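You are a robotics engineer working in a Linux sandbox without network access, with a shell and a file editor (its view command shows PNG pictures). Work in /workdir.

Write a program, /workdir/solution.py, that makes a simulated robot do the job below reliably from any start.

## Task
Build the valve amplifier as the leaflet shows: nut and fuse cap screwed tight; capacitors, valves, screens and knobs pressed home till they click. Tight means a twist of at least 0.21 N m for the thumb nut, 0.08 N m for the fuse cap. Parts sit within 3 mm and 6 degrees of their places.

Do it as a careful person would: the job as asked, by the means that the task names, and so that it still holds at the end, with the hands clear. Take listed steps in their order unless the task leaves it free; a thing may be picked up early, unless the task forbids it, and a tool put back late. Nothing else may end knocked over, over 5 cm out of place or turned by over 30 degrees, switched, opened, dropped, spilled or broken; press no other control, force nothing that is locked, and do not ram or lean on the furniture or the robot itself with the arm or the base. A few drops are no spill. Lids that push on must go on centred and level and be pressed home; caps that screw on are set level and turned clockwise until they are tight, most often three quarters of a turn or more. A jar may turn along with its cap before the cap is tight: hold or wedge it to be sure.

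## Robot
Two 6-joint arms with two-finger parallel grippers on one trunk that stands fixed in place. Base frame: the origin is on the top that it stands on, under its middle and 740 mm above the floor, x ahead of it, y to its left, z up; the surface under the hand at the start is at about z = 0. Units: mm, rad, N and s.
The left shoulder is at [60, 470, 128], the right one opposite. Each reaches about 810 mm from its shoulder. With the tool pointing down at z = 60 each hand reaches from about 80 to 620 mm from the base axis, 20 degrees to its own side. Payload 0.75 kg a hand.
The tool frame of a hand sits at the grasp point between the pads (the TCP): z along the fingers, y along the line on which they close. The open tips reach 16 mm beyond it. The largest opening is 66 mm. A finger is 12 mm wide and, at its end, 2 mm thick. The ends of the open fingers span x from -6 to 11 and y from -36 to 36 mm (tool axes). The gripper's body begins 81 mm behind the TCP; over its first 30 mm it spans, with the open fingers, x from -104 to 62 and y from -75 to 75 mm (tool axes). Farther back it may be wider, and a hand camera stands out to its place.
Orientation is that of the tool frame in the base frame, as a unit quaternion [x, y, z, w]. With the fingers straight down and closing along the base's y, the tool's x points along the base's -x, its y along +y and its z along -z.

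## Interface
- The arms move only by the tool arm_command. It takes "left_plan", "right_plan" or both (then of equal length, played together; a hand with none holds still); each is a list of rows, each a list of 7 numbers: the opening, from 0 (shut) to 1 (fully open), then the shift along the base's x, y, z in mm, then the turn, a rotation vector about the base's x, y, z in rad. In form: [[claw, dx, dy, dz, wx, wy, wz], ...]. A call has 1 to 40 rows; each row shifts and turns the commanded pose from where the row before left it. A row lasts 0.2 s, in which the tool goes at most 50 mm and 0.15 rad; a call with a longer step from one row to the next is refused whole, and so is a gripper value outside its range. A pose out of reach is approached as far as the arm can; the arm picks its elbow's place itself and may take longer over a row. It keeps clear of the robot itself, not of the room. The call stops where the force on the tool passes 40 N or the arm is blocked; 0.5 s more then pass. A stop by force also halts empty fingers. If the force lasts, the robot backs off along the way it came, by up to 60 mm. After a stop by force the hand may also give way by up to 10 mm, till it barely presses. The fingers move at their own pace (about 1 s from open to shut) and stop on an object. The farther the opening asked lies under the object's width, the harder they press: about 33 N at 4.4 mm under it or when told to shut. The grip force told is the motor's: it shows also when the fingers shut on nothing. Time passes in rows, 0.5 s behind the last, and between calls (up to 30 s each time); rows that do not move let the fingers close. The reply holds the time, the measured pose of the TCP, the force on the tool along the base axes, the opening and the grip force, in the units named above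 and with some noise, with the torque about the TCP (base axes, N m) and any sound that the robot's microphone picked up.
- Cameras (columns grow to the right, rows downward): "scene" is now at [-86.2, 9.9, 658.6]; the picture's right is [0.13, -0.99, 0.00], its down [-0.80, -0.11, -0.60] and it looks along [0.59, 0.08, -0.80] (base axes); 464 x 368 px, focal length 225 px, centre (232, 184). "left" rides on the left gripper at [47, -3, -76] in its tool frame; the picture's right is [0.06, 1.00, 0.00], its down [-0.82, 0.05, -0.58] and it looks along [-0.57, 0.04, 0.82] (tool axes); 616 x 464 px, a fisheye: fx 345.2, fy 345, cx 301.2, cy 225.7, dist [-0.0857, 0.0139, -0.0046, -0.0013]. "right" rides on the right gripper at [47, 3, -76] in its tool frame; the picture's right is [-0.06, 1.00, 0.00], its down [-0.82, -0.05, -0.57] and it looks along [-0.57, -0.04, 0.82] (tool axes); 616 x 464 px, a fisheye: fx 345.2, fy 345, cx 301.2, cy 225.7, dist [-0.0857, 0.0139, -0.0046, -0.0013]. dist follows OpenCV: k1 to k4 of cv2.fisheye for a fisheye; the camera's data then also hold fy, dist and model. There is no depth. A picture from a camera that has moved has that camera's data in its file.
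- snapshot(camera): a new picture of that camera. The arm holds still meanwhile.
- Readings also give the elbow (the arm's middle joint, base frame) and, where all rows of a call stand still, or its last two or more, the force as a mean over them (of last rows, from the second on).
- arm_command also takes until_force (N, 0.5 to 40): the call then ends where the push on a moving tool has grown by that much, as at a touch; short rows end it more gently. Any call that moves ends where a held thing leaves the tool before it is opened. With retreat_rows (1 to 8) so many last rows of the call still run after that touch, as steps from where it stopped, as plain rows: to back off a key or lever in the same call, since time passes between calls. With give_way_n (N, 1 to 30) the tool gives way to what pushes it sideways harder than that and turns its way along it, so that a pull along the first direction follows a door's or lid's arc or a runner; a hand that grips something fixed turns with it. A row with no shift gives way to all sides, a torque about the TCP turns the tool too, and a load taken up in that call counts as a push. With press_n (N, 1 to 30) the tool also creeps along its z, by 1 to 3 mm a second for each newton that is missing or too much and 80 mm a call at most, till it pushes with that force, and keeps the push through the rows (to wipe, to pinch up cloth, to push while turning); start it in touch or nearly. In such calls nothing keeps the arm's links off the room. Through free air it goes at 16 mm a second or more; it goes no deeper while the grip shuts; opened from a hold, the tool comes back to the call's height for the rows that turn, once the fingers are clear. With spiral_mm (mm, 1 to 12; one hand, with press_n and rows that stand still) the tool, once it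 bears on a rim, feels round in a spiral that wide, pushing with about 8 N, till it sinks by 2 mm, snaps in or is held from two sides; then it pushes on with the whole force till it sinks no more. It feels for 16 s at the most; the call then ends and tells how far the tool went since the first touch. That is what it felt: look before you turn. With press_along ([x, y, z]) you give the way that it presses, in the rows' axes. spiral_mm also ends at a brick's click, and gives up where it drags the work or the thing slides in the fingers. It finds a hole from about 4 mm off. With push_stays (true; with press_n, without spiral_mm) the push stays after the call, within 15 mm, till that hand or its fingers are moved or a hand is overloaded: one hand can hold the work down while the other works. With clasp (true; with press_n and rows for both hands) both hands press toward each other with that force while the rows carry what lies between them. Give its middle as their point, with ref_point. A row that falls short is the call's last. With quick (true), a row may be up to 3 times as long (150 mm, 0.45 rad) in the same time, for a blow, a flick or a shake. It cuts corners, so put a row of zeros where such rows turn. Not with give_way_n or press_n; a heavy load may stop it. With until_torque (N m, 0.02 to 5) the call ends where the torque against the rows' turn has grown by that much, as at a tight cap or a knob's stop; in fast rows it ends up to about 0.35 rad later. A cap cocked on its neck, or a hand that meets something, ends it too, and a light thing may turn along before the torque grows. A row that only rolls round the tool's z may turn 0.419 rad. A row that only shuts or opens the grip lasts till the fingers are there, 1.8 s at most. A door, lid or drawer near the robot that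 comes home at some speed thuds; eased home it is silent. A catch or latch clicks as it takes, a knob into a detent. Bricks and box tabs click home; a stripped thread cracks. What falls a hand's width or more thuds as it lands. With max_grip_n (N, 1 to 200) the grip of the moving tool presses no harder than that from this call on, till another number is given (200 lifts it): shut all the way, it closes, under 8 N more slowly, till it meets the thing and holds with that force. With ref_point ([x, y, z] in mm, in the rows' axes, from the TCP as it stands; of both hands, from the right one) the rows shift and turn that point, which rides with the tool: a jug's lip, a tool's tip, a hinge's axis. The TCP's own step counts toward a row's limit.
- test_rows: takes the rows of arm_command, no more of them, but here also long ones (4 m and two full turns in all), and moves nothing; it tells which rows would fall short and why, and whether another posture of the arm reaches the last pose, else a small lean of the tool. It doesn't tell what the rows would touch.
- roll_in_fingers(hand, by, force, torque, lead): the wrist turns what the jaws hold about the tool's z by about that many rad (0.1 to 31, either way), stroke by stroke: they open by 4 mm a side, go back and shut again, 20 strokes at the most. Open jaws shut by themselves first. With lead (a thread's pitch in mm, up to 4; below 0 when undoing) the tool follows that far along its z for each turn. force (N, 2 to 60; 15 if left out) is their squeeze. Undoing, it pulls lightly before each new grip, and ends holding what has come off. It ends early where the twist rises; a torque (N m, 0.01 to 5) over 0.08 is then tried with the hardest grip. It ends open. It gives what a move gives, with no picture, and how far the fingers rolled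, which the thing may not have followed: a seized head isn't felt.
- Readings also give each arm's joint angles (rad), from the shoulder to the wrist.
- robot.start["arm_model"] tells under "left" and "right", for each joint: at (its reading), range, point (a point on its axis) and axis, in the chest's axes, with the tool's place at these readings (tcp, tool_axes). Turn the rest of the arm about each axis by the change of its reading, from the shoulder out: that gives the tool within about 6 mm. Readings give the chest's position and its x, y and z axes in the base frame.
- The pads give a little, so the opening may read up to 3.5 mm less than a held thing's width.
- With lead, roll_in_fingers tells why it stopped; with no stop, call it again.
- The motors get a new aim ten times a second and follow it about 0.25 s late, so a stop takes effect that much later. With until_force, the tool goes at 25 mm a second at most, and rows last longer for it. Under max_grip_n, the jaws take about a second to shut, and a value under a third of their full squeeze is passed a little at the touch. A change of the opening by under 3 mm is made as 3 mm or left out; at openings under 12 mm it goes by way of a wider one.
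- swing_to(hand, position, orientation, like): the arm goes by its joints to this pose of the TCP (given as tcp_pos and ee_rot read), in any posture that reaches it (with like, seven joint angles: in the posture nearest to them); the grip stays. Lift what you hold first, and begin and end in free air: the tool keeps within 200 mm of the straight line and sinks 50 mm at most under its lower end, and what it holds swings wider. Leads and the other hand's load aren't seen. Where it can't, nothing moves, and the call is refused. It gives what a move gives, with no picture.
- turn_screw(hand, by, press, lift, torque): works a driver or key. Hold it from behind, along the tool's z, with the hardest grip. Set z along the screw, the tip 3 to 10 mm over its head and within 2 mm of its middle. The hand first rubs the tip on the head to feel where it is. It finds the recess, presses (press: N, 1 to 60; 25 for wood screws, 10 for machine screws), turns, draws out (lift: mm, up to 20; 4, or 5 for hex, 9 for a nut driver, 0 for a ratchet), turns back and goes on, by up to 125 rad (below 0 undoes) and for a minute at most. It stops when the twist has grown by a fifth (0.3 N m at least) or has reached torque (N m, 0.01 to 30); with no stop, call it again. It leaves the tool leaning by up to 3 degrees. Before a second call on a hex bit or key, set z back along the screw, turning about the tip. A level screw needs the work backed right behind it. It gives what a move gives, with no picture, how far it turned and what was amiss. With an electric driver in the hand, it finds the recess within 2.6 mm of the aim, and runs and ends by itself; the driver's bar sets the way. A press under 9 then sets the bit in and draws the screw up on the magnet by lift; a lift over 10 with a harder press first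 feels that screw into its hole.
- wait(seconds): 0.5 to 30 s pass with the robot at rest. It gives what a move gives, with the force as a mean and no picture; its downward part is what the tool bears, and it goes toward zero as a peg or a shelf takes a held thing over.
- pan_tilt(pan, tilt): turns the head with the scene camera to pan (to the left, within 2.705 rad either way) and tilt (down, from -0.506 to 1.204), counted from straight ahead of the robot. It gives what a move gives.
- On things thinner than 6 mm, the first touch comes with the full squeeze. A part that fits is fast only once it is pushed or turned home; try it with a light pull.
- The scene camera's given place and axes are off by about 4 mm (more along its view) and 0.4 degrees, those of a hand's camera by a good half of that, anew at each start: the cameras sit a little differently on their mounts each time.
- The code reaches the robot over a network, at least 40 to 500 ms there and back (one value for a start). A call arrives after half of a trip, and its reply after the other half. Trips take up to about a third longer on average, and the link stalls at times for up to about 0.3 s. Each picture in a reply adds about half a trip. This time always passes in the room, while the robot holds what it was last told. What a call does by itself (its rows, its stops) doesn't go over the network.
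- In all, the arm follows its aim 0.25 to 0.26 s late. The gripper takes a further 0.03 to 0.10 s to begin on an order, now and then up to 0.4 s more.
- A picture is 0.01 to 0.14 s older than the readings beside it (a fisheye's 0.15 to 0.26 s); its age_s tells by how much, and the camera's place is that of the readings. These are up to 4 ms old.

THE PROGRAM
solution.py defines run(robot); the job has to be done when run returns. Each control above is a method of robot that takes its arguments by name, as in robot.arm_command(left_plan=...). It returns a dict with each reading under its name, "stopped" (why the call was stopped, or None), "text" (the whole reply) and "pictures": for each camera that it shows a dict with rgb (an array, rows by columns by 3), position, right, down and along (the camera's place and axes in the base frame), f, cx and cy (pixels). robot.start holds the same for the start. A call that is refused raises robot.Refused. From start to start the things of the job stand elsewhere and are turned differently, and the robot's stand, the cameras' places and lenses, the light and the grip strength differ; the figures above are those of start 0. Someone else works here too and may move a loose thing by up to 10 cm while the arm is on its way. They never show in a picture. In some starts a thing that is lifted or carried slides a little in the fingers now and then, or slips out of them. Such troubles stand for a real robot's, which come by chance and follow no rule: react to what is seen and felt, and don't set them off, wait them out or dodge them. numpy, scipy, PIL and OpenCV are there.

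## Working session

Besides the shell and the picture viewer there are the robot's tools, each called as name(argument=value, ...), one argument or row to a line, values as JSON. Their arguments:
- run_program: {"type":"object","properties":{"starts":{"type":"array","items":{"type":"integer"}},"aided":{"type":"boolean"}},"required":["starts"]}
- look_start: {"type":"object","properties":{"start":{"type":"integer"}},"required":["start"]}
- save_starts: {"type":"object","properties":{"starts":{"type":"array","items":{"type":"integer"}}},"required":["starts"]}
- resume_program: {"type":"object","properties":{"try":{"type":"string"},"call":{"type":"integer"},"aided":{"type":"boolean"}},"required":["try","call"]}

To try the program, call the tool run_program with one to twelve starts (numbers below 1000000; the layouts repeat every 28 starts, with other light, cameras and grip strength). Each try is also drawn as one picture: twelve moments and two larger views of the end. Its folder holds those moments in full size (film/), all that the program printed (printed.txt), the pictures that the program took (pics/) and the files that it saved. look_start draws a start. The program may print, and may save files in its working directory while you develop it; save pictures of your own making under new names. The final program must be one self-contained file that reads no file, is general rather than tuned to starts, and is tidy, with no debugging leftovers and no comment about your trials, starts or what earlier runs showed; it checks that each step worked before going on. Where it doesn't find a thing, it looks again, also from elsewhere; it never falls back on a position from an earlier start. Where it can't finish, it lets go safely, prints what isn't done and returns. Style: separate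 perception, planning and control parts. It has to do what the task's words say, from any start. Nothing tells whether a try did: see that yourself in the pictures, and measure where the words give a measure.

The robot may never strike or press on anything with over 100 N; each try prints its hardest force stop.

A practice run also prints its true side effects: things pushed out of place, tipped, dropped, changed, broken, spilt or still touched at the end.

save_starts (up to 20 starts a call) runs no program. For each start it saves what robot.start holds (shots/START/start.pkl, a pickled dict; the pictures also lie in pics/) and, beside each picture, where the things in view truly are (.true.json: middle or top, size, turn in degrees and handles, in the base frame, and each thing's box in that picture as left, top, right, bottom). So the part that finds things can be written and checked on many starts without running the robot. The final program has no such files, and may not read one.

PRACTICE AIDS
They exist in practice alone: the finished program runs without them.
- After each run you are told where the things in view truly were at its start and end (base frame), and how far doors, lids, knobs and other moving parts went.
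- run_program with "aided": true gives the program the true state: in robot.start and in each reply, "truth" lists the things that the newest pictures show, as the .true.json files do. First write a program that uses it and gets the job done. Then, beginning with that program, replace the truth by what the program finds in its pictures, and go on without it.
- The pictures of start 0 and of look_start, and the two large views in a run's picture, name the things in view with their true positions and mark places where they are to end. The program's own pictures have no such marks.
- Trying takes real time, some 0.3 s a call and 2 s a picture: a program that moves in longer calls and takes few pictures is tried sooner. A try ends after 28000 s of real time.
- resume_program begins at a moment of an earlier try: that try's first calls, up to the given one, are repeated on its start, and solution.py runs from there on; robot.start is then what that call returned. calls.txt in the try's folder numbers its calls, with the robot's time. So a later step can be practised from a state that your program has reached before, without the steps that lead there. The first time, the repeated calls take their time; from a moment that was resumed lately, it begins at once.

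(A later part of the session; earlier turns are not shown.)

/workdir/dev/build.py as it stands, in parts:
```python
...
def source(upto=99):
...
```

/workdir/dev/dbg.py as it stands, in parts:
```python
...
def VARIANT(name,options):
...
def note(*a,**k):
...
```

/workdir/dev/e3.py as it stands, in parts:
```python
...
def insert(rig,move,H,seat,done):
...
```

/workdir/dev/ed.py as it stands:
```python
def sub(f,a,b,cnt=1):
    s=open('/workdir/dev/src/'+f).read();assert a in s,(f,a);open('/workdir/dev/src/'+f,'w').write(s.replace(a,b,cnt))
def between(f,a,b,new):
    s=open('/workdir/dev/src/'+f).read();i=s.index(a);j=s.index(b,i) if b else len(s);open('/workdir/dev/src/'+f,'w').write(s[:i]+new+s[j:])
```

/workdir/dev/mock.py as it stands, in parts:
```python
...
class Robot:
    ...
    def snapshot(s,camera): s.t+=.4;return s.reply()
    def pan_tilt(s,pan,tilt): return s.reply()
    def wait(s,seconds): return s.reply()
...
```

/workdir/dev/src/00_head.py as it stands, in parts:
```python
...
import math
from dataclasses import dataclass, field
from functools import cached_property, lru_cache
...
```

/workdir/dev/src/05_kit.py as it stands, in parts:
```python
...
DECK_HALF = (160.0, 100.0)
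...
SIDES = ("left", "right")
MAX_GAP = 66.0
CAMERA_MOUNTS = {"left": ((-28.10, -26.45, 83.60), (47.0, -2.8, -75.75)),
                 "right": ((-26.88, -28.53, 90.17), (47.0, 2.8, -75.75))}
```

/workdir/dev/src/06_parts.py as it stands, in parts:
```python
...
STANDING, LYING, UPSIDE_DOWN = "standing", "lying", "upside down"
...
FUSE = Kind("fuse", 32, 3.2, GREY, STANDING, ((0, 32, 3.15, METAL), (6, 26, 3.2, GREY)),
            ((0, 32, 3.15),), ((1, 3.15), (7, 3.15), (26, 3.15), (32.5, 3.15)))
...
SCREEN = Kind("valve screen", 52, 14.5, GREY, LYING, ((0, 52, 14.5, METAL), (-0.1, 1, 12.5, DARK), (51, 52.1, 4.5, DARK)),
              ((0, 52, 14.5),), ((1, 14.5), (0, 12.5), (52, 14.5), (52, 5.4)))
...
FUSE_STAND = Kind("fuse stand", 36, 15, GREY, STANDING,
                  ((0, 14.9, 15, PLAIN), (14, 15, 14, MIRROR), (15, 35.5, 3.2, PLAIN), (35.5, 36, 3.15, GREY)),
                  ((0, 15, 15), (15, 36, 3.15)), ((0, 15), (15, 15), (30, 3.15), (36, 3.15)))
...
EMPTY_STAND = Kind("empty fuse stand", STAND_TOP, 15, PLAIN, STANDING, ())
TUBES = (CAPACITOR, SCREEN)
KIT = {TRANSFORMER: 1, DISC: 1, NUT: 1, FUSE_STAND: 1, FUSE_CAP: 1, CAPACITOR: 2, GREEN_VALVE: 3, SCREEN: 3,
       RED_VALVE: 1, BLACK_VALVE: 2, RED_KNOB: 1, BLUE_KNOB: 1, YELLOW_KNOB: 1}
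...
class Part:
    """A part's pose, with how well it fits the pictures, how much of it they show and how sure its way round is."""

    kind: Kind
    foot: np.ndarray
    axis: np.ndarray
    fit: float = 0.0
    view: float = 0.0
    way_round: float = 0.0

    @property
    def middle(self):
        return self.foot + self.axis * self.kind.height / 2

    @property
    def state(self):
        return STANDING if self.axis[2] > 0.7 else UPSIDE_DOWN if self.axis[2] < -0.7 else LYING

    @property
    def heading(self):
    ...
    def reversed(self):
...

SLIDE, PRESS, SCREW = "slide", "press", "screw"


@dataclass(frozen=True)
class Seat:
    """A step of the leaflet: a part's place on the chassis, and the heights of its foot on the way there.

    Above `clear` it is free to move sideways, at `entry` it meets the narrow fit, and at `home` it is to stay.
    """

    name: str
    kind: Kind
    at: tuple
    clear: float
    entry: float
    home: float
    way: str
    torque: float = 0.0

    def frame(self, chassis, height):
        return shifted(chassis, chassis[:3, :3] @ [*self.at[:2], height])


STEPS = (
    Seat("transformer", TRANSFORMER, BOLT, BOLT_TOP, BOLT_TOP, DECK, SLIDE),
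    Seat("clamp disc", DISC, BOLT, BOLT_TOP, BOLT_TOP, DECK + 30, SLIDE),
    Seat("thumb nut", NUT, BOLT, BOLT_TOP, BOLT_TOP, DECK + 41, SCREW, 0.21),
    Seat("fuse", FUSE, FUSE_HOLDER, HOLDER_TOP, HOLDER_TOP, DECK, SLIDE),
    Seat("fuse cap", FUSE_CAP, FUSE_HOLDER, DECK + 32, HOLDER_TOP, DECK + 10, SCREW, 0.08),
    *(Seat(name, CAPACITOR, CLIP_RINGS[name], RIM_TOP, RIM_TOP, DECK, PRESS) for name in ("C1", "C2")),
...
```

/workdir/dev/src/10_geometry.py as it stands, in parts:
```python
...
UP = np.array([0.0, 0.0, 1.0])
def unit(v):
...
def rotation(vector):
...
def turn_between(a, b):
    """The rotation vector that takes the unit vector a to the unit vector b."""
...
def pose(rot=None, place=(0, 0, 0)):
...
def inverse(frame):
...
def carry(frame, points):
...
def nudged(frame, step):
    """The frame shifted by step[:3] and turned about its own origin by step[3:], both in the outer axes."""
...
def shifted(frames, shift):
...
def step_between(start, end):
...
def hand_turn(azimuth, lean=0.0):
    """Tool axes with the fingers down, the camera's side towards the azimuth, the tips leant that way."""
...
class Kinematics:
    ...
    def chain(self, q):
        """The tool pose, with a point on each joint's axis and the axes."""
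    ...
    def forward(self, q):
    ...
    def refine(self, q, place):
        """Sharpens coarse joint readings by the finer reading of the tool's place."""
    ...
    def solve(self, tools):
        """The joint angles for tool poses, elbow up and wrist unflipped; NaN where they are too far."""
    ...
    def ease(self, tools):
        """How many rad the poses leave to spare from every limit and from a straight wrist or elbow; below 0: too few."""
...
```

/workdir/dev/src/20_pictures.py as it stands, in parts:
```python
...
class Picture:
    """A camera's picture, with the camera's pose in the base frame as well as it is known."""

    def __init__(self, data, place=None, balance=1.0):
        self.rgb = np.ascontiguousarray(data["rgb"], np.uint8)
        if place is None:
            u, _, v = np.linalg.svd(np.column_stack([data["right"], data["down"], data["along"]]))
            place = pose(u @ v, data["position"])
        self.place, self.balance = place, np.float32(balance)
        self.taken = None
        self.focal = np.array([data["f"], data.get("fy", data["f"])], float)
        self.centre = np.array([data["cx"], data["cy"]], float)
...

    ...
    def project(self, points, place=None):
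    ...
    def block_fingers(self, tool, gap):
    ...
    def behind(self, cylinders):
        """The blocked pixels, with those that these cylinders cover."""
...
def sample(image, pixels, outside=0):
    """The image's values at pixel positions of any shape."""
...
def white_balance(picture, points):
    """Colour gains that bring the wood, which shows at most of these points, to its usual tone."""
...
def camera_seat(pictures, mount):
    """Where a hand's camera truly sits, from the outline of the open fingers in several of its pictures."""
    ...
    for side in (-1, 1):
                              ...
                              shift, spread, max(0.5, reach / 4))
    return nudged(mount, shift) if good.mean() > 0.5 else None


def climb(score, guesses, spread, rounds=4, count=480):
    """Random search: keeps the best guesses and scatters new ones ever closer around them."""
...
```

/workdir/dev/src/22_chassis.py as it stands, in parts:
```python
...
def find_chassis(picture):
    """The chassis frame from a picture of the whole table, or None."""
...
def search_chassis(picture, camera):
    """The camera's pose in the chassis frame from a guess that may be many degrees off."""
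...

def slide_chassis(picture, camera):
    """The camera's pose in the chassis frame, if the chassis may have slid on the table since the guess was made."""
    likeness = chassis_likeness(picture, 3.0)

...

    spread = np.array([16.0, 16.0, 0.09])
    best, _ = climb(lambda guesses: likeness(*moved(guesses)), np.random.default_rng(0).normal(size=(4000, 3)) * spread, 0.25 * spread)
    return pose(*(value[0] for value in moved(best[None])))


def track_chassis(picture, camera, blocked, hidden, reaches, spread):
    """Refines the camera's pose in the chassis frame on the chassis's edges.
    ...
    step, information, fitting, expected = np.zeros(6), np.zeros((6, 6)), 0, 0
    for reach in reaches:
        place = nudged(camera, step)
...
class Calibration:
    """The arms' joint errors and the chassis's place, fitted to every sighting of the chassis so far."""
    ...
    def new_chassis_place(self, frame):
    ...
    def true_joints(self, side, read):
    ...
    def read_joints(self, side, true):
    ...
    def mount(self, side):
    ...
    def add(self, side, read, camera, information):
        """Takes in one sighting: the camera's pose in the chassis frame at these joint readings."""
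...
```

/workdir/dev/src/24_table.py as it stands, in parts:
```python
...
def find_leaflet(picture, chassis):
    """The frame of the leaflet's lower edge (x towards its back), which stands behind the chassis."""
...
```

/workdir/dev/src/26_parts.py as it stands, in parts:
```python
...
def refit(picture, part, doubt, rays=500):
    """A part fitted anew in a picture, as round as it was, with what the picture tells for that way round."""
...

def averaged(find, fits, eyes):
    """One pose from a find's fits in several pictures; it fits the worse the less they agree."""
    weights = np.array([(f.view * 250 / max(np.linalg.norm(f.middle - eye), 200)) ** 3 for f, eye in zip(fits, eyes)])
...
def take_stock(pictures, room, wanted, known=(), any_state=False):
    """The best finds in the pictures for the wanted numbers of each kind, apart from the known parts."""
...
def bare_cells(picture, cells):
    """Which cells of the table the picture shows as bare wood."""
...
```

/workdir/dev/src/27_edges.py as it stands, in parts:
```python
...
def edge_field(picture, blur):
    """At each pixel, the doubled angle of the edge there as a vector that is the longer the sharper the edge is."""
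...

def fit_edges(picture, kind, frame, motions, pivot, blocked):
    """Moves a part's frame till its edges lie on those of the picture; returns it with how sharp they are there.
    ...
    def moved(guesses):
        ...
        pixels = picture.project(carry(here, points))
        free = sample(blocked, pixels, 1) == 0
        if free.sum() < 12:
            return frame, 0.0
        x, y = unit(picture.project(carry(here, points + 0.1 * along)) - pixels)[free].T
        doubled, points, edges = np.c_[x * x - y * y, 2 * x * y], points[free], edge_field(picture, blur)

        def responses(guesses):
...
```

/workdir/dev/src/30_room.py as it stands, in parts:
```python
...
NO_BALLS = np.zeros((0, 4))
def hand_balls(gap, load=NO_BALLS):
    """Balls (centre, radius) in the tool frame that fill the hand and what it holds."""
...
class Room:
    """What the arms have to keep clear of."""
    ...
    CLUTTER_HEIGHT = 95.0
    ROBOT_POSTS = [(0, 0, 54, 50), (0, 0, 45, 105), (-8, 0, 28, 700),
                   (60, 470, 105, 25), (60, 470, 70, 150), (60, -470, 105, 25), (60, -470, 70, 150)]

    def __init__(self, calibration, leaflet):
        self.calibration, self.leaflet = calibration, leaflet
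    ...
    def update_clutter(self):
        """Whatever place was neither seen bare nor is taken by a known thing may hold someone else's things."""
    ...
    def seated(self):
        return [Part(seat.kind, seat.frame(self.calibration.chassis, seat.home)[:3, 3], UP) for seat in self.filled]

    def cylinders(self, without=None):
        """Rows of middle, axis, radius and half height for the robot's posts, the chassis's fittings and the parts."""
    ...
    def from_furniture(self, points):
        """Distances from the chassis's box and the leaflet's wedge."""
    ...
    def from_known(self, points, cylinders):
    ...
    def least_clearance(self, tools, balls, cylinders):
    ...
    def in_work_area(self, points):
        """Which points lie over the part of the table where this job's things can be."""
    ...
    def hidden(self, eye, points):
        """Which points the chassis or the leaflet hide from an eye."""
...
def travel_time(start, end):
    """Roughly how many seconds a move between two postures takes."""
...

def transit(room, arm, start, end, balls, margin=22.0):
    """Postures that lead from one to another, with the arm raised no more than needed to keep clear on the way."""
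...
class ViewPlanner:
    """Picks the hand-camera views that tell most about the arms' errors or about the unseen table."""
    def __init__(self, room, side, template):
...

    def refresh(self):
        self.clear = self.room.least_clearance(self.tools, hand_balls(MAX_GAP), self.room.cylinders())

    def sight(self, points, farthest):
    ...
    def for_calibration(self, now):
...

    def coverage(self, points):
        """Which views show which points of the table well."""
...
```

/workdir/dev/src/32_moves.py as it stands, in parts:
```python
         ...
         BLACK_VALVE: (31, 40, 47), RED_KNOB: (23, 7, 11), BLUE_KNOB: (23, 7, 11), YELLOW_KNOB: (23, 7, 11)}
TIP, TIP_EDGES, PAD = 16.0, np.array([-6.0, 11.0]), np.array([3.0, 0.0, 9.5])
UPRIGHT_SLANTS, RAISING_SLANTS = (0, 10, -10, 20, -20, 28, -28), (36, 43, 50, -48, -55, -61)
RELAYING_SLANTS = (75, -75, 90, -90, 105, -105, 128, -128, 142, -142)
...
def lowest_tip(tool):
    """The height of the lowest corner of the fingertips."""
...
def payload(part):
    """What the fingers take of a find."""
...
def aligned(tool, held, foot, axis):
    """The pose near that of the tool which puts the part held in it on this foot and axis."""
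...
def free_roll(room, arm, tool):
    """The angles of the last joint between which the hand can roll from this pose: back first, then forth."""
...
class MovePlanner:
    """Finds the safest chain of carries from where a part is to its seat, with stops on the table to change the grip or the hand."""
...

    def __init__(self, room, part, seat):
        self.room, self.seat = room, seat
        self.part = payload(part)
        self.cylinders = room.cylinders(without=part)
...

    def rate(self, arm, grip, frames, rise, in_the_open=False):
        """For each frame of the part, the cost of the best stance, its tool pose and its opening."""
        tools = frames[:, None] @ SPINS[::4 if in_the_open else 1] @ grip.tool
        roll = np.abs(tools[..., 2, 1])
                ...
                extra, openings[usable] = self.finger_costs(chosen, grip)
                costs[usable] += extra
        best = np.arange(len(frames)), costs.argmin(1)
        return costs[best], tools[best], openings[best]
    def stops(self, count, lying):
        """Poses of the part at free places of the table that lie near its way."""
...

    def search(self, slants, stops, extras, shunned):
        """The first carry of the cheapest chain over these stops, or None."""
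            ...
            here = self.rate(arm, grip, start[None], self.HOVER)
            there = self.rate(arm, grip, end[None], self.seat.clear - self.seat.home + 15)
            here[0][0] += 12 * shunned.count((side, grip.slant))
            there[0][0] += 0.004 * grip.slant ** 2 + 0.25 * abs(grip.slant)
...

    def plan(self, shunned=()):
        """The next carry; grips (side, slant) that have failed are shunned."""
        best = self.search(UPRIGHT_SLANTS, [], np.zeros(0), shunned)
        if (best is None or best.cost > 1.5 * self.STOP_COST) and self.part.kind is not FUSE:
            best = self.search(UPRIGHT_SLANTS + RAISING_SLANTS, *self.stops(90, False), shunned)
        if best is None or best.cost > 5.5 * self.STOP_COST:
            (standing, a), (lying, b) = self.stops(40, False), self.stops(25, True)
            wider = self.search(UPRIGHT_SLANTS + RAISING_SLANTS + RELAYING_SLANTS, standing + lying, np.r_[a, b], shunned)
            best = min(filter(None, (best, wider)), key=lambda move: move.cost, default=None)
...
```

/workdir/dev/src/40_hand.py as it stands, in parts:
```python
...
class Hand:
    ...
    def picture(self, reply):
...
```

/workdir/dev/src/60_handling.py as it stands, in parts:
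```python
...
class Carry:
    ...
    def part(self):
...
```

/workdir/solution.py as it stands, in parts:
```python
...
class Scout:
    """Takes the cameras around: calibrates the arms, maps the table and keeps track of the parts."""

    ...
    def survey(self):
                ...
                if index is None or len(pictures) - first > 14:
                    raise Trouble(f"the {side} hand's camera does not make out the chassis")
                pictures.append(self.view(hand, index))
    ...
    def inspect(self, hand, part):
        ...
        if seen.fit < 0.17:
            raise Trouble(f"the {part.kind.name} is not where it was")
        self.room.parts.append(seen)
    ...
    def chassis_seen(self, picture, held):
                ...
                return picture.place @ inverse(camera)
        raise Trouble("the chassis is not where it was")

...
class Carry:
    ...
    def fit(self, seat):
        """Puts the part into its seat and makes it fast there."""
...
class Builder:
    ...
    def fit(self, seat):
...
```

```bash
cd /workdir/dev; cp -r src /tmp/src_before_rewrite; cat > /tmp/e1.py <<'E'
import sys;sys.path.insert(0,'/workdir/dev')
from ed import *
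# room
between('30_room.py','    ROBOT_POSTS = [','    def __init__(self, calibration, leaflet)','''    ROBOT_POSTS = [(0, 0, 54, 50), (0, 0, 45, 105), (-8, 0, 28, 700), (60, 470, 105, 25), (60, -470, 105, 25),
                   (60, 470, 98, 215), (60, -470, 98, 215)]

''')
sub('30_room.py','def transit(room, arm, start, end, balls, margin=22.0):','def transit(room, arm, start, end, balls, margin):')
sub('30_room.py','''    def refresh(self):
        self.clear = self.room.least_clearance(self.tools, hand_balls(MAX_GAP), self.room.cylinders())
''','''    def refresh(self, load=NO_BALLS):
        self.clear = self.room.least_clearance(self.tools, hand_balls(MAX_GAP, load), self.room.cylinders())
''')
s=open('/workdir/dev/src/30_room.py').read()
s+='''

def lookouts_around_origin():
    """Tool poses, leaning every way, whose camera has the origin in free view between or behind the open fingers."""
    leans = [np.zeros(3)] + [heading(k * math.pi / 4) * lean for lean in (0.3, 0.55) for k in range(8)]
    turns = [rotation(lean) @ hand_turn(k * math.pi / 12) for lean in leans for k in range(24)]
    return np.array([pose(turn, -turn @ spot) for turn in turns for spot in ((-15, 0, 95), (-45, 0, 90), (-75, 0, 75), (-20, 0, 140))])


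LOOKOUTS = lookouts_around_origin()


def lookout(room, side, part, stance, tried):
    """A tool pose near the stance for a close look at a part, from another side than the tried eyes; None if there is none.

    A lying capacitor or screen has to show an end, which tells its way round; any other part is looked at from above.
    """
    arm, tools = room.calibration.arms[side], shifted(LOOKOUTS, part.middle)
    tools = tools[arm.ease(tools) > 0]
    if not len(tools):
        return None
    eyes = (tools @ room.calibration.mount(side))[:, :3, 3]
    sights = unit(eyes - part.middle)
    costs = travel_time(arm.solve(stance), arm.solve(tools)) + 0.03 * np.maximum(np.linalg.norm(eyes - part.middle, axis=1) - 200, 0)
    if part.state == LYING and part.kind in TUBES:
        facing = np.abs(sights @ part.axis)
        costs += 20 * np.maximum(0.64 - facing, 0) + 10 * np.maximum(0.7 - sights[:, 2], 0)
    else:
        costs += 15 * np.maximum(0.9 - sights[:, 2], 0)
    for eye in tried:
        costs += 15 * np.maximum(0.5 - np.linalg.norm(sights - unit(eye - part.middle), axis=1), 0)
    best = np.argsort(costs)[:400]
    clear = room.least_clearance(tools[best], hand_balls(MAX_GAP), room.cylinders())
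    ends = part.foot + np.array([[0], [part.kind.height]]) * part.axis
    rays = ends[:, None] + (eyes[best, None, None] - ends[:, None]) * np.linspace(0.08, 0.7, 9)[:, None]
    in_view = room.from_known(rays, room.cylinders(without=part)).min((1, 2))
    costs = np.where(clear > 12, costs[best] + 0.3 * np.maximum(28 - clear, 0) + 0.4 * np.clip(6 - in_view, 0, 12), np.inf)
    return tools[best[costs.argmin()]] if np.isfinite(costs.min()) else None
'''
open('/workdir/dev/src/30_room.py','w').write(s)
# moves
sub('32_moves.py','''    def rate(self, arm, grip, frames, rise, in_the_open=False):
        """For each frame of the part, the cost of the best stance, its tool pose and its opening."""
''','''    def view_costs(self, tools):
        """Costs for the hand's camera looking out over the chassis's edge and not across its deck."""
        seen = carry(inverse(self.room.calibration.chassis), tools[:, :3, 3] - 90 * tools[:, :3, 0])
        return np.clip((np.abs(seen[:, :2]) - DECK_HALF).max(1) / 12, 0, 4)

    def rate(self, arm, grip, frames, rise, in_the_open=False, at_seat=False):
        """For each frame of the part, the cost of the best stance, its tool pose and its opening."""
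''')
sub('32_moves.py','''                costs[usable] += extra
''','''                costs[usable] += extra + at_seat * self.view_costs(chosen)
''')
sub('32_moves.py','self.seat.clear - self.seat.home + 15)','self.seat.clear - self.seat.home + 15, at_seat=True)')
sub('32_moves.py','''    def __init__(self, room, part, seat):
        self.room, self.seat = room, seat
''','''    def __init__(self, room, part, seat, shunned, favoured=None):
        """Grips (side, slant) that have failed are shunned, and the hand that has just looked at the part is favoured."""
        self.room, self.seat, self.shunned, self.favoured = room, seat, shunned, favoured
''')
sub('32_moves.py','def search(self, slants, stops, extras, shunned):','def search(self, slants, stops, extras):')
sub('32_moves.py','12 * shunned.count((side, grip.slant))','12 * self.shunned.count((side, grip.slant)) + 4 * (self.favoured not in (side, None))')
sub('32_moves.py','''    def plan(self, shunned=()):
        """The next carry; grips (side, slant) that have failed are shunned."""
''','''    def plan(self):
        """The next carry, or None if no hand gets at the part."""
''')
sub('32_moves.py','np.zeros(0), shunned)','np.zeros(0))')
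sub('32_moves.py','*self.stops(90, False), shunned)','*self.stops(90, False))')
sub('32_moves.py','np.r_[a, b], shunned)','np.r_[a, b])')
# edges
sub('27_edges.py','def fit_edges(picture, kind, frame, motions, pivot, blocked):','def fit_edges(picture, kind, frame, motions, pivot):')
sub('27_edges.py','''        free = sample(blocked, pixels, 1) == 0
        if free.sum() < 12:
            return frame, 0.0
        x, y = unit(picture.project(carry(here, points + 0.1 * along)) - pixels)[free].T
        doubled, points, edges = np.c_[x * x - y * y, 2 * x * y], points[free], edge_field(picture, blur)
''','''        x, y = unit(picture.project(carry(here, points + 0.1 * along)) - pixels).T
        doubled, edges = np.c_[x * x - y * y, 2 * x * y], edge_field(picture, blur)
''')
E
python3 /tmp/e1.py; cat t24.py; cat t57.py; cat t24_0.txt | tail -12 | cut -c1-200
```

```text
from lib import *
KINDS={k.name:k for k in KIT}
def stocked(run):
    D,C,room,pics=session(run)
    room.parts=[Part(KINDS[n],f,a,fit,1,w) for n,f,a,fit,w in pickle.load(open(f'stock_{run}.pkl','rb'))]
    for P in pics: room.bare|=bare_cells(P,room.cells)
    room.update_clutter();return room,pics
if __name__=='__main__':
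  for run in RUNS[int(sys.argv[1])::2]:
    room,pics=stocked(run);loose=list(room.parts);out=[];t=time.time()
    for seat in STEPS:
        tgt=seat.frame(room.calibration.chassis,seat.home)[:3,3]
        part=min([p for p in loose if p.kind is (FUSE_STAND if seat.kind is FUSE else seat.kind)],key=lambda p:np.linalg.norm(p.middle-tgt));loose.remove(part);w=''
        for k in range(5):
            m=MovePlanner(room,part,seat).plan()
            if m is None: w+='NONE';break
            if k==0: w+='%.0f:'%m.cost
            w+='%s%d%s '%(m.side[0],m.grip.slant,'' if m.take.opening>=min(66,m.grip.width+16) else '!');room.parts.remove(part)
            if m.stop is None: room.filled.append(seat);break
            part=m.stop;room.parts.append(part)
        out.append(seat.name[-4:].replace(' ','')+' '+w.strip())
    print(run[4:],'%.0fs'%(time.time()-t),' | '.join(out),flush=True)
from ov import *
import collections,dataclasses
ITEMS=pickle.load(open('/tmp/hover.pkl','rb'))
M=np.array([[2.5,0,0,0,0,0],[0,0.4,0,0,0,0],[0,0,3,0,0,0],[0,0,0,0,0.025,0]],float)
def group(n): return 'knob' if 'knob' in n else n
def evaluate(names=None,change=None,shake=0):
    res=collections.defaultdict(list);rng=np.random.default_rng(1)
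    for it in ITEMS:
        if names and group(it['kind']) not in names: continue
        K=KINDS[it['kind']];K=change(K) if change else K;P=Picture(it['data'],it['mount']);H=shifted(it['H'],rng.normal(size=3)*[shake,0,shake])
        F,sh=fit_edges(P,K,H,M,PAD,P.blocked);mid=lambda F:F[:3,3]+F[:3,2]*K.height/2
        tilt=math.degrees(math.acos(min(1,(it['tool']@F)[2,2])))
        res[group(K.name)].append((sh,*(mid(it['H'])-it['mid']),*(mid(F)-it['mid']),step_between(H,F)[4]*57.3,tilt-it['tilt']));it['F']=F
    for k,v in res.items():
        a=np.array(v);print(k.ljust(16),len(v),'sharp %.2f %.2f'%tuple(np.percentile(a[:,0],[0,50])),'before',a[:,1:4].mean(0).round(1),a[:,1:4].std(0).round(1),'after',a[:,4:7].mean(0).round(1),a[:,4:7].std(0).round(1),'pitch %.1f %.1f'%(a[:,7].mean(),a[:,7].std()))
if __name__=='__main__': evaluate()
start0 13s rmer 0:l0 | disc 0:l0 | nut 17:r0 l0 | fuse 0:r0 | cap 17:l0 r0 | C1 20:r36 l0 | C2 21:l43 l-10 | V2 28:l36 l0 | V3 18:r-55 l0 | V4 17:l-55 l0 | nV2 37:l128 l43 l0 | nV3 18:l43 l0 | nV4 19:
start25 13s rmer 0:l0 | disc 0:l0 | nut 16:r10 l0 | fuse 0:l0 | cap 0:l0 | C1 18:l-61 l0 | C2 27:l43 l0 | V2 34:l-90 l-48 l0 | V3 17:l43 l0 | V4 17:l43 l0 | nV2 18:l-61 l0 | nV3 19:l43 l0 | nV4 36:l12
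start15 15s rmer 4:l10 | disc 0:l0 | nut 17:r0 l0 | fuse 1:r0 | cap 17:l0 r0 | C1 32:r50! l0 | C2 24:r-55 r-20 | V2 21:l43 l0 | V3 23:r-61 l0 | V4 25:l50 l0 | nV2 33:l128 l43 l0 | nV3 49:r-128! r-48 l
start9 16s rmer 0:l0 | disc 0:l0 | nut 19:r20 l0 | fuse 17:r28 | cap 0:l0 | C1 23:r-61 l-10 | C2 36:r-105 l43 l0 | V2 17:r43 r0 | V3 33:l-90 l-55 l0 | V4 17:l43 l0 | nV2 19:r-61 r0 | nV3 24:r50 r-10 |
start23 14s rmer 4:l10 | disc 0:l0 | nut 5:r0 | fuse 9:r-20 | cap 0:l0 | C1 18:r43 r0 | C2 34:r-90 r-55 l0 | V2 17:r-61 r0 | V3 18:l50 l0 | V4 18:l-61 l0 | nV2 17:r-55 r0 | nV3 18:r-61 r0 | nV4 18:l50
start2 14s rmer 0:l0 | disc 0:l0 | nut 17:r0 l0 | fuse 0:r0 | cap 17:l0 r0 | C1 20:r-48 l0 | C2 19:r-61 r0 | V2 35:l128 l43 l0 | V3 17:r-55 r0 | V4 17:l-55 l0 | nV2 19:l-61 l0 | nV3 18:r43 r0 | nV4 18
start7 16s rmer 0:l0 | disc 4:l10 | nut 19:l-28 l0 | fuse 0:r0 | cap 0:l0 | C1 17:r-55 r0 | C2 17:r43 r0 | V2 19:l-61 l0 | V3 17:l43 l0 | V4 36:r128 r43 l0 | nV2 34:l105 l43 l0 | nV3 35:r105 r-48 l0 |
```

```bash
cd /workdir/dev; cat > /tmp/e2.py <<'E'
import sys;sys.path.insert(0,'/workdir/dev')
from ed import *
sub('00_head.py','from dataclasses import','from contextlib import suppress\nfrom dataclasses import')
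sub('00_head.py','dataclass, field','dataclass')
sub('05_kit.py','MAX_GAP = 66.0\n','MAX_GAP = 66.0\nTIP, TIP_EDGES, PAD = 16.0, np.array([-6.0, 11.0]), np.array([3.0, 0.0, 9.5])\n')
sub('32_moves.py','TIP, TIP_EDGES, PAD = 16.0, np.array([-6.0, 11.0]), np.array([3.0, 0.0, 9.5])\n','')
sub('06_parts.py','''    Above `clear` it is free to move sideways, at `entry` it meets the narrow fit, and at `home` it is to stay.
''','''    Above `clear` it is free to move sideways, at `entry` it meets the narrow fit, and at `home` it is to stay.
    What is screwed on is tight at `torque`, and is tried with each of the `trials` (N m).
''')
sub('06_parts.py','    torque: float = 0.0\n','    torque: float = 0.0\n    trials: tuple = ()\n')
sub('06_parts.py','SCREW, 0.21)','SCREW, 0.21, (0.15, 0.22, 0.27, 0.33))')
sub('06_parts.py','SCREW, 0.08)','SCREW, 0.08, (0.1, 0.16))')
sub('06_parts.py','SLIDE, PRESS, SCREW = "slide", "press", "screw"\n','SLIDE, PRESS, SCREW = "slide", "press", "screw"\nLEAD_IN, PITCH = 4.5, 1.0\n')
sub('26_parts.py','def averaged(find, fits, eyes):','''def seen_close(picture, part):
    """A part fitted anew in a close picture, and turned end for end if that fits better."""
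    seen = refit(picture, part, 8, 2000)
    if part.state == LYING:
        seen.way_round = 2 * seen.way_round + min(part.way_round, 1)
        return seen if seen.way_round >= 0 else seen.reversed()
    if part.kind.usually == LYING:
        return max(seen, refit(picture, part.reversed(), 8, 2000), key=lambda fit: fit.fit)
    return seen


def averaged(find, fits, eyes):''')
s=open('/workdir/dev/src/27_edges.py').read()+'''

def fit_held(picture, tool, kind, held):
    """Where a part truly sits in the fingers, which may have let it slide or swing a little."""
    motions = np.diag([0.7, 0.2, 1.2, 0, 0.008, 0])[[0, 1, 2, 4]] @ np.kron(np.eye(2), tool[:3, :3].T)
    frame, sharpness = fit_edges(picture, kind, tool @ held, motions, carry(tool, PAD))
    note('in hand', sharpness, step_between(held, inverse(tool) @ frame) * [1, 1, 1, 57.3, 57.3, 57.3])
    return inverse(tool) @ frame
'''
open('/workdir/dev/src/27_edges.py','w').write(s)
sub('30_room.py','''    def cylinders(self, without=None):''','''    def loose(self, kind):
        return [part for part in self.parts if payload(part).kind is kind]

    def cylinders(self, without=None):''')
E
python3 /tmp/e2.py
cat > src/40_hand.py <<'E'


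# =====================================================================================================
# Control: one hand
# =====================================================================================================

class Trouble(Exception):
    """Something has not worked out."""


class Hand:
    """Moves one arm in calibrated coordinates and keeps its latest readings."""

    ROW_SHIFT, ROW_TURN, ROW_SWING, ROW_ROLL = 45.0, 0.14, 0.13, 0.4
    PLAY = np.radians([0.18, 0.55, 0.45, 0.18, 0.22, 0.18])
    STIFFNESS = np.array([43.0, 265.0, 227.0, 78.0, 37.0, 10.4]) * 1000    # N mm per rad

    def __init__(self, rig, side):
        self.rig, self.side = rig, side
        self.model = rig.calibration
        self.arm = self.model.arms[side]
        self.take_readings(rig.robot.start)
        self.aim, self.strain, self.sag = self.read_pose, np.zeros(6), np.zeros(6)
        self.claw, self.load, self.balance = 1.0, NO_BALLS, 1.0

    def take_readings(self, reply):
        side = self.side
        rough = np.array(reply[side + "_joint angles"], float)[[0, 1, 3, 4, 5, 6]]
        self.joints = self.arm.refine(rough, np.array(reply[side + "_tcp_pos"], float))
        self.read_pose = self.arm.forward(self.joints)
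        self.force = np.array(reply[side + "_ft_force"], float)
        self.gap = float(reply[side + "_finger_gap"])

    @property
    def tool(self):
        """The true pose of the tool."""
        return self.model.tool(self.side, self.joints)

    @property
    def posture(self):
        return self.model.true_joints(self.side, self.joints)

    @property
    def parking(self):
        return pose(hand_turn(math.pi), self.arm.shoulder + [220, 0, 130])

    def as_read(self, tool):
        """What the readings would tell with the tool truly at this pose."""
        joints = self.arm.solve(tool)
        if np.isnan(joints).any():
            return tool @ inverse(self.tool) @ self.read_pose
        return self.arm.forward(self.model.read_joints(self.side, joints))

    def rows_through(self, poses, pace=1.0):
        """Rows that start gently and lead from the first of these commanded poses through the others."""
        steps = np.array([step_between(a, b) for a, b in zip(poses, poses[1:])])
        swings = np.nan_to_num(np.abs(np.diff(self.arm.solve(np.array(poses))[:, 1:3], axis=0))).max(1)
        lengths = np.max([np.linalg.norm(steps[:, :3], axis=1) / self.ROW_SHIFT,
                          np.linalg.norm(steps[:, 3:], axis=1) / self.ROW_TURN, swings / self.ROW_SWING], 0) + 1e-9
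        ends = np.cumsum(lengths)
        marks = np.cumsum(np.minimum(0.35 * np.arange(1, ends[-1] / pace + 4), pace))
        marks = marks[:np.searchsorted(marks, ends[-1]) + 1]
        rows, here = [], poses[0]
        for mark in marks * ends[-1] / marks[-1]:
            i = min(np.searchsorted(ends, mark), len(steps) - 1)
            there = nudged(poses[i], steps[i] * (1 - (ends[i] - mark) / lengths[i]))
            rows.append(np.r_[self.claw, step_between(here, there)])
            here = there
        return rows

    def roll_rows(self, angle, step=ROW_ROLL):
        """Rows that turn the tool about its own axis, clockwise as seen from behind."""
        count = math.ceil(abs(angle) / step + 1e-9)
        return [np.r_[self.claw, 0, 0, 0, self.aim[:3, 2] * angle / count]] * count

    def still(self, count):
        return [np.r_[self.claw, np.zeros(6)]] * count

    def send(self, rows, **options):
        """Plays the rows; tells why they were stopped, if they were."""
        while rows:
            now, rows = rows[:40], rows[40:]
            reply = self.rig.call("arm_command", **{self.side + "_plan": [row.tolist() for row in now]}, **options)
            aims = [self.aim]
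            for row in now:
                aims.append(nudged(aims[-1], row[1:]))
            for change in np.nan_to_num(np.diff(self.arm.solve(np.array(aims)), axis=0)):
                self.strain = np.clip(self.strain + change, -self.PLAY, self.PLAY)
            self.aim = aims[-1]
            if "row's line" in reply["text"]:
                way = unit(step_between(aims[0], aims[-1])[:3])
                self.aim = shifted(self.aim, way * (step_between(self.aim, self.read_pose)[:3] @ way))
                break
            if reply["stopped"] or "out of reach" in reply["text"] or "press_n" in options:
                self.aim, self.strain = self.read_pose, np.zeros(6)
                break
        if "left the tool" in reply["text"]:
            raise Trouble("the part has slipped out of the fingers")
        return reply["stopped"]

    def move(self, tool):
        self.send(self.rows_through([self.aim, self.as_read(tool)]))

    def go(self, goal, speed=60.0, rest=2, push=0.0, **options):
        """Goes straight to a goal, first taking up the play of the joints that turn back.

        The joints are soft: with a push, in N straight down, the command leads by just what they give under it.
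        """
        wanted, pace = self.as_read(goal), speed / 5 / self.ROW_SHIFT
        joints = self.arm.solve(wanted)
        if np.isnan(joints + self.arm.solve(self.aim)).any():
            return self.send(self.rows_through([self.aim, wanted], pace) + self.still(rest), **options)
        _, points, axes = self.arm.chain(self.posture)
        give = np.cross(axes, goal[:3, 3] - points) @ (-UP * push) / self.STIFFNESS
        change = joints + give - self.joints
        play = (np.sign(change) * self.PLAY - self.strain) * np.minimum(np.abs(change) / self.PLAY, 1)
        taut = self.arm.forward(self.arm.solve(self.aim) + play)
        end = self.arm.forward(joints + give + self.sag + self.strain + play)
        return self.send(self.rows_through([self.aim, taut]) + self.rows_through([taut, end], pace) + self.still(rest), **options)

    def correct(self, goal, speed=60.0, rest=2, **options):
        """Goes to a goal from rest in free air, allowing for how far the arm now hangs off its command."""
        self.sag = np.nan_to_num(self.arm.solve(self.aim) - self.joints - self.strain)
        return self.go(goal, speed, rest, **options)

    def settle(self, goal, sideways, upwards):
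        """Corrects in free air until the tool is within so many mm of the goal, or comes no nearer."""
        for _ in range(5):
            miss = step_between(self.tool, goal)
            if np.hypot(*miss[:2]) < sideways and abs(miss[2]) < upwards and np.linalg.norm(miss[3:]) < 0.02:
                break
            self.correct(shifted(goal, -UP * miss[2] * (abs(miss[2]) < upwards)))
        note('   settled', _, step_between(self.tool, goal)[:3], np.degrees(step_between(self.tool, goal)[3:]))
        if np.linalg.norm(step_between(self.tool, goal)[:3]) > upwards + sideways + 3:
            raise Trouble(f"the {self.side} hand does not get where it is to be")

    def rise(self, height, speed=90.0):
        """Goes straight up, as far as the arm reaches."""
        heights = [h for h in np.arange(height, 10, -5) if self.arm.ease(shifted(self.tool, UP * h)) > -0.1]
        self.go(shifted(self.tool, UP * max(heights, default=10)), speed, 0)

    def touch_down(self, depth):
        """Lowers the tool slowly, by at most so many mm, till it meets something."""
        self.send(self.rows_through([self.aim, shifted(self.aim, -UP * depth)], 3 / self.ROW_SHIFT), until_force=7.0)

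    def feel(self):
        """Feels round in a spiral for the hole that the held part is to go into."""
        down = self.read_pose[:3, :3] @ self.tool[:3, :3].T @ -UP
        self.send(self.still(5), press_n=9, press_along=down.tolist(), spiral_mm=4)

    def roll_to(self, spin):
        """The roll that takes the last joint to this angle."""
        return self.arm.sign * (self.posture[5] - spin)

    def twist(self, angle, step, torque):
        """Rolls clockwise by at most this angle; tells whether it has met this torque."""
        return "torque grew" in (self.send(self.roll_rows(angle, step), until_torque=torque) or "")

    def open_to(self, gap):
        self.claw = min(gap / MAX_GAP, 1.0)
        self.send(self.still(2))

    def shut(self, force=200):
        self.claw = 0.0
        self.send(self.still(3), max_grip_n=force)

    def travel(self, goal, *then, rest=0):
        """Goes to a posture on a clear path and straight on through further tool poses; if stopped, more warily."""
        balls = hand_balls(max(self.gap, self.claw * MAX_GAP), self.load)
        for margin, pace in ((22, 1.0), (45, 0.6), (70, 0.4)):
            path = transit(self.rig.room, self.arm, self.posture, goal, balls, margin)
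            poses = [self.arm.forward(self.model.read_joints(self.side, q)) for q in path] + [self.as_read(tool) for tool in then]
            stopped = self.send(self.rows_through([self.aim] + poses, pace) + self.still(rest))
            if not stopped and np.linalg.norm(self.aim[:3, 3] - poses[-1][:3, 3]) < 15:
                return
            note('TRAVEL STOP', margin)
            self.rise(25, 50.0)
        raise Trouble(f"the {self.side} arm finds no free way")

    def come_over(self, tool, height):
        """Travels to a tool pose by way of one above it."""
        heights = [h for h in np.linspace(height, 0, 5) if self.arm.ease(shifted(tool, UP * h)) > -0.1]
        goal = self.arm.solve(shifted(tool, UP * max(heights, default=0)))
        if np.isnan(goal).any():
            raise Trouble(f"the {self.side} arm does not reach that far")
        self.travel(goal, tool, rest=2)

    def park(self):
        if np.linalg.norm(self.tool[:3, 3] - self.parking[:3, 3]) > 40:
            self.travel(self.arm.solve(self.parking))

    def look(self):
        picture = Picture(self.rig.call("snapshot", camera=self.side)["pictures"][self.side], self.balance)
        picture.taken = self.side, self.joints, self.gap
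        self.rig.place(picture)
        return picture


class Rig:
    """The robot: its calibration, its hands, its head and its ear."""

    def __init__(self, robot):
        self.robot = robot
        self.calibration = Calibration()
        self.room, self.latched = None, False
        self.hands = {side: Hand(self, side) for side in SIDES}

    def call(self, control, **arguments):
        try:
            reply = getattr(self.robot, control)(**arguments)
        except self.robot.Refused as refusal:
            raise Trouble(f"the robot refuses: {refusal}") from refusal
        for side, hand in self.hands.items():
            if side + "_tcp_pos" in reply:
                hand.take_readings(reply)
        sounds = str(reply.get("heard"))
        latest = max(("snap", "click", "pop"), key=sounds.rfind)
        if latest in sounds:
            self.latched = latest != "pop"
        return reply

    def use(self, side):
        """That hand, with the other one out of its way."""
        for other, hand in self.hands.items():
            if other != side:
                hand.park()
        return self.hands[side]

    def place(self, picture):
        """Gives a hand camera's picture its pose by the present calibration."""
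        side, joints, gap = picture.taken
        tool = self.calibration.tool(side, joints)
        picture.place = tool @ self.calibration.mount(side)
        picture.block_fingers(tool, gap)

    def overview(self):
        data = self.call("snapshot", camera="scene")["pictures"]["scene"]
        table = np.stack(np.meshgrid(np.arange(100, 420, 8.0), np.arange(-420, 420, 8.0), [0]), -1).reshape(-1, 3)
        return Picture(data, white_balance(Picture(data), table))
E
cat > src/50_scout.py <<'E'


# =====================================================================================================
# Control: looking around
# =====================================================================================================

class Scout:
    """Takes the cameras around: calibrates the arms, maps the table and keeps track of the parts."""

    NEAR, EVERYWHERE = 150, 2000

    def __init__(self, rig):
        self.rig, self.model = rig, rig.calibration
        self.room, self.spots, self.views = None, None, {}

    def find_furniture(self):
        for pan in (None, 0.0, 0.35, -0.35):
            if pan is not None:
                self.rig.call("pan_tilt", pan=pan, tilt=1.0)
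            picture = self.rig.overview()
            chassis = find_chassis(picture)
            if chassis is not None:
                self.model.new_chassis_place(chassis)
                room = self.room = self.rig.room = Room(self.model, find_leaflet(picture, chassis))
                spots = room.cells[::4, ::4].reshape(-1, 3) + UP * 10
                self.spots = spots[room.in_work_area(spots) & (np.abs(spots[:, 0] - 350) < 320) & (room.from_furniture(spots) > 12)]
                return
        raise Trouble("the chassis is not to be seen")

    def set_up_camera(self, hand):
        picture = Picture(self.rig.robot.start["pictures"][hand.side])
        picture.block_fingers(picture.place @ inverse(self.model.mounts[hand.side]), MAX_GAP)
        wood = self.spots[~self.room.hidden(picture.eye, self.spots) & (self.room.from_furniture(self.spots) > 25)]
        hand.balance = white_balance(picture, wood)
        self.views[hand.side] = ViewPlanner(self.room, hand.side, picture)

    def view(self, hand, index):
        """A picture from one of the planned views, or from as far towards it as the arm gets."""
        try:
            hand.travel(self.views[hand.side].postures[index], rest=3)
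        except Trouble:
            hand.send(hand.still(3))
        return hand.look()

    def sight_chassis(self, picture, rough):
        """Adds what the picture tells of the chassis to the calibration; tells whether it was made out."""
        side, joints, _ = picture.taken
        camera = inverse(self.model.chassis) @ picture.place
        if rough:
            camera = search_chassis(picture, camera)
        camera, information, share = track_chassis(picture, camera, picture.blocked, [], np.array([10] * 3 + [0.1] * 3))
        if share > 0.6:
            self.model.add(side, joints, camera, information)
        return share > 0.6

    def survey_with(self, hand, unseen):
        """Calibrates one arm on the chassis, then looks at the unseen spots of its side. Returns the pictures."""
        side, views = hand.side, self.views[hand.side]
        cover, pictures, sighted = views.coverage(self.spots), [], 0
        while sighted < 6:
            index = views.for_calibration(hand.posture)
            if index is None or len(pictures) > 14:
                raise Trouble(f"the {side} hand's camera does not make out the chassis")
            pictures.append(self.view(hand, index))
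            sighted += self.sight_chassis(pictures[-1], sighted < 3)
            unseen &= ~cover[index] | (sighted < 3)
        own = (self.spots[:, 1] > self.model.chassis[1, 3] - 40) | (side == "right")
        for _ in range(10):
            index = views.for_table(cover[:, unseen & own], hand.posture)
            if index is None:
                break
            pictures.append(self.view(hand, index))
            self.sight_chassis(pictures[-1], False)
            unseen &= ~cover[index]
        hand.park()
        self.model.mounts[side] = camera_seat(pictures, self.model.mounts[side])
        for _ in range(3):
            self.model.refit()
        return pictures

    def survey(self):
        for hand in self.rig.hands.values():
            hand.move(hand.parking)
        self.find_furniture()
        unseen, pictures = np.ones(len(self.spots), bool), []
        for hand in self.rig.hands.values():
            self.set_up_camera(hand)
            pictures += self.survey_with(hand, unseen)
        for picture in pictures:
            self.rig.place(picture)
        self.book(take_stock(pictures, self.room, KIT), pictures)

    def book(self, parts, pictures):
        self.room.parts += parts
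        for picture in pictures:
            self.room.bare |= bare_cells(picture, self.room.cells)
        self.room.update_clutter()

    def search(self, kind, near, radius):
        """Takes new pictures of the table around a place and books a part of this kind that they show, however it lies."""
        spots = self.spots[np.linalg.norm((self.spots - near)[:, :2], axis=1) < radius]
        unseen, pictures = np.ones(len(spots), bool), []
        for side in sorted(SIDES, key=lambda side: np.linalg.norm(self.model.arms[side].shoulder - near)):
            hand, views = self.rig.hands[side], self.views[side]
            hand.claw = 1.0
            views.refresh()
            cover = views.coverage(spots)
            for _ in range(10):
                index = views.for_table(cover[:, unseen], hand.posture)
                if index is None:
                    break
                pictures.append(self.view(self.rig.use(side), index))
                unseen &= ~cover[index]
        if kind is FUSE and not self.room.loose(EMPTY_STAND):
            kind = FUSE_STAND
        found = take_stock(pictures, self.room, {kind: 1}, self.room.parts, any_state=kind is not FUSE_STAND)
        note('search', kind.name, radius, [(f.middle, f.state, round(f.fit, 2)) for f in found])
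        self.book(found, pictures)

    def inspect(self, part, move):
        """Looks at a part from close by, if need be from several sides, and books it as it is seen."""
        hand, eyes, found = self.rig.use(move.side), [], False
        hand.claw = 1.0
        while len(eyes) < 2 + found:
            tool = lookout(self.room, hand.side, part, move.take.tool, eyes)
            if tool is None:
                raise Trouble(f"the {hand.side} hand gets no view of the {part.kind.name}")
            hand.travel(hand.arm.solve(tool), rest=3)
            picture = hand.look()
            eyes.append(picture.eye)
            seen = seen_close(picture, part)
            note('look', part.kind.name, seen.state, 'fit', float(seen.fit), 'view', seen.view, 'way', float(part.way_round), float(seen.way_round), 'moved', seen.middle - part.middle, 'turn', math.degrees(math.acos(np.clip(seen.axis @ part.axis, -1, 1))))
            if seen.fit > 0.17:
                self.room.parts[self.room.parts.index(part)] = part = seen
                found = True
                if part.state != LYING or part.way_round > 0.35:
                    break
        if not found:
            self.room.parts.remove(part)
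            self.search(payload(part).kind, part.middle, self.NEAR)
            raise Trouble(f"the {part.kind.name} is not where it was")
        return part

    def chassis_seen(self, picture, held, doubt):
        """The chassis frame as a hand's camera sees it past the part in the fingers, or None.

        The chassis may have slid on the table by about so many mm.
        """
        side, joints, _ = picture.taken
        guess = inverse(self.model.chassis) @ picture.place
        blocked = picture.behind([row for part in (*self.room.parts, *self.room.seated, held) for row in part.cylinders()])
        for slid in (False, True):
            camera, information, share = track_chassis(picture, slide_chassis(picture, guess, doubt) if slid else guess, blocked,
                                                       ["BOLT"] * bool(self.room.filled), np.array([2.0] * 3 + [0.008] * 3))
            note('track', float(share), 'shift', (picture.place @ inverse(camera) @ inverse(self.model.chassis) @ np.r_[held.foot, 1])[:3] - held.foot)
            if share > 0.6:
                self.model.new_chassis_place(picture.place @ inverse(camera))
                self.model.add(side, joints, camera, information)
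                self.rig.place(picture)
                return picture.place @ inverse(camera)
        return None

    def find_chassis_again(self, hand, kind, held):
        """Looks for the chassis from further off, with a part held in the fingers."""
        views = self.views[hand.side]
        views.refresh(hand.load)
        for doubt in (16, 45, 45):
            index = views.for_calibration(hand.posture)
            if index is not None:
                picture = self.view(hand, index)
                if self.chassis_seen(picture, Part.at(kind, hand.tool @ held), doubt) is not None:
                    return
        raise Trouble("the chassis is not where it was")
E
cat > src/60_handling.py <<'E'


# =====================================================================================================
# Control: handling one part
# =====================================================================================================

class Carry:
    """One hand's work on one part: it takes the part and leaves it at a stop on the table."""

    def __init__(self, scout, source, move):
        self.scout, self.room, self.rig = scout, scout.room, scout.rig
        self.source, self.move, self.kind = source, move, move.grip.kind
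        self.hand = self.rig.use(move.side)
        self.held, self.in_seat = None, False

    @property
    def part(self):
        return Part.at(self.kind, self.hand.tool @ self.held)

    @property
    def gripped(self):
        return -4.5 < self.hand.gap - self.move.grip.width < 2.5

    def check_grip(self):
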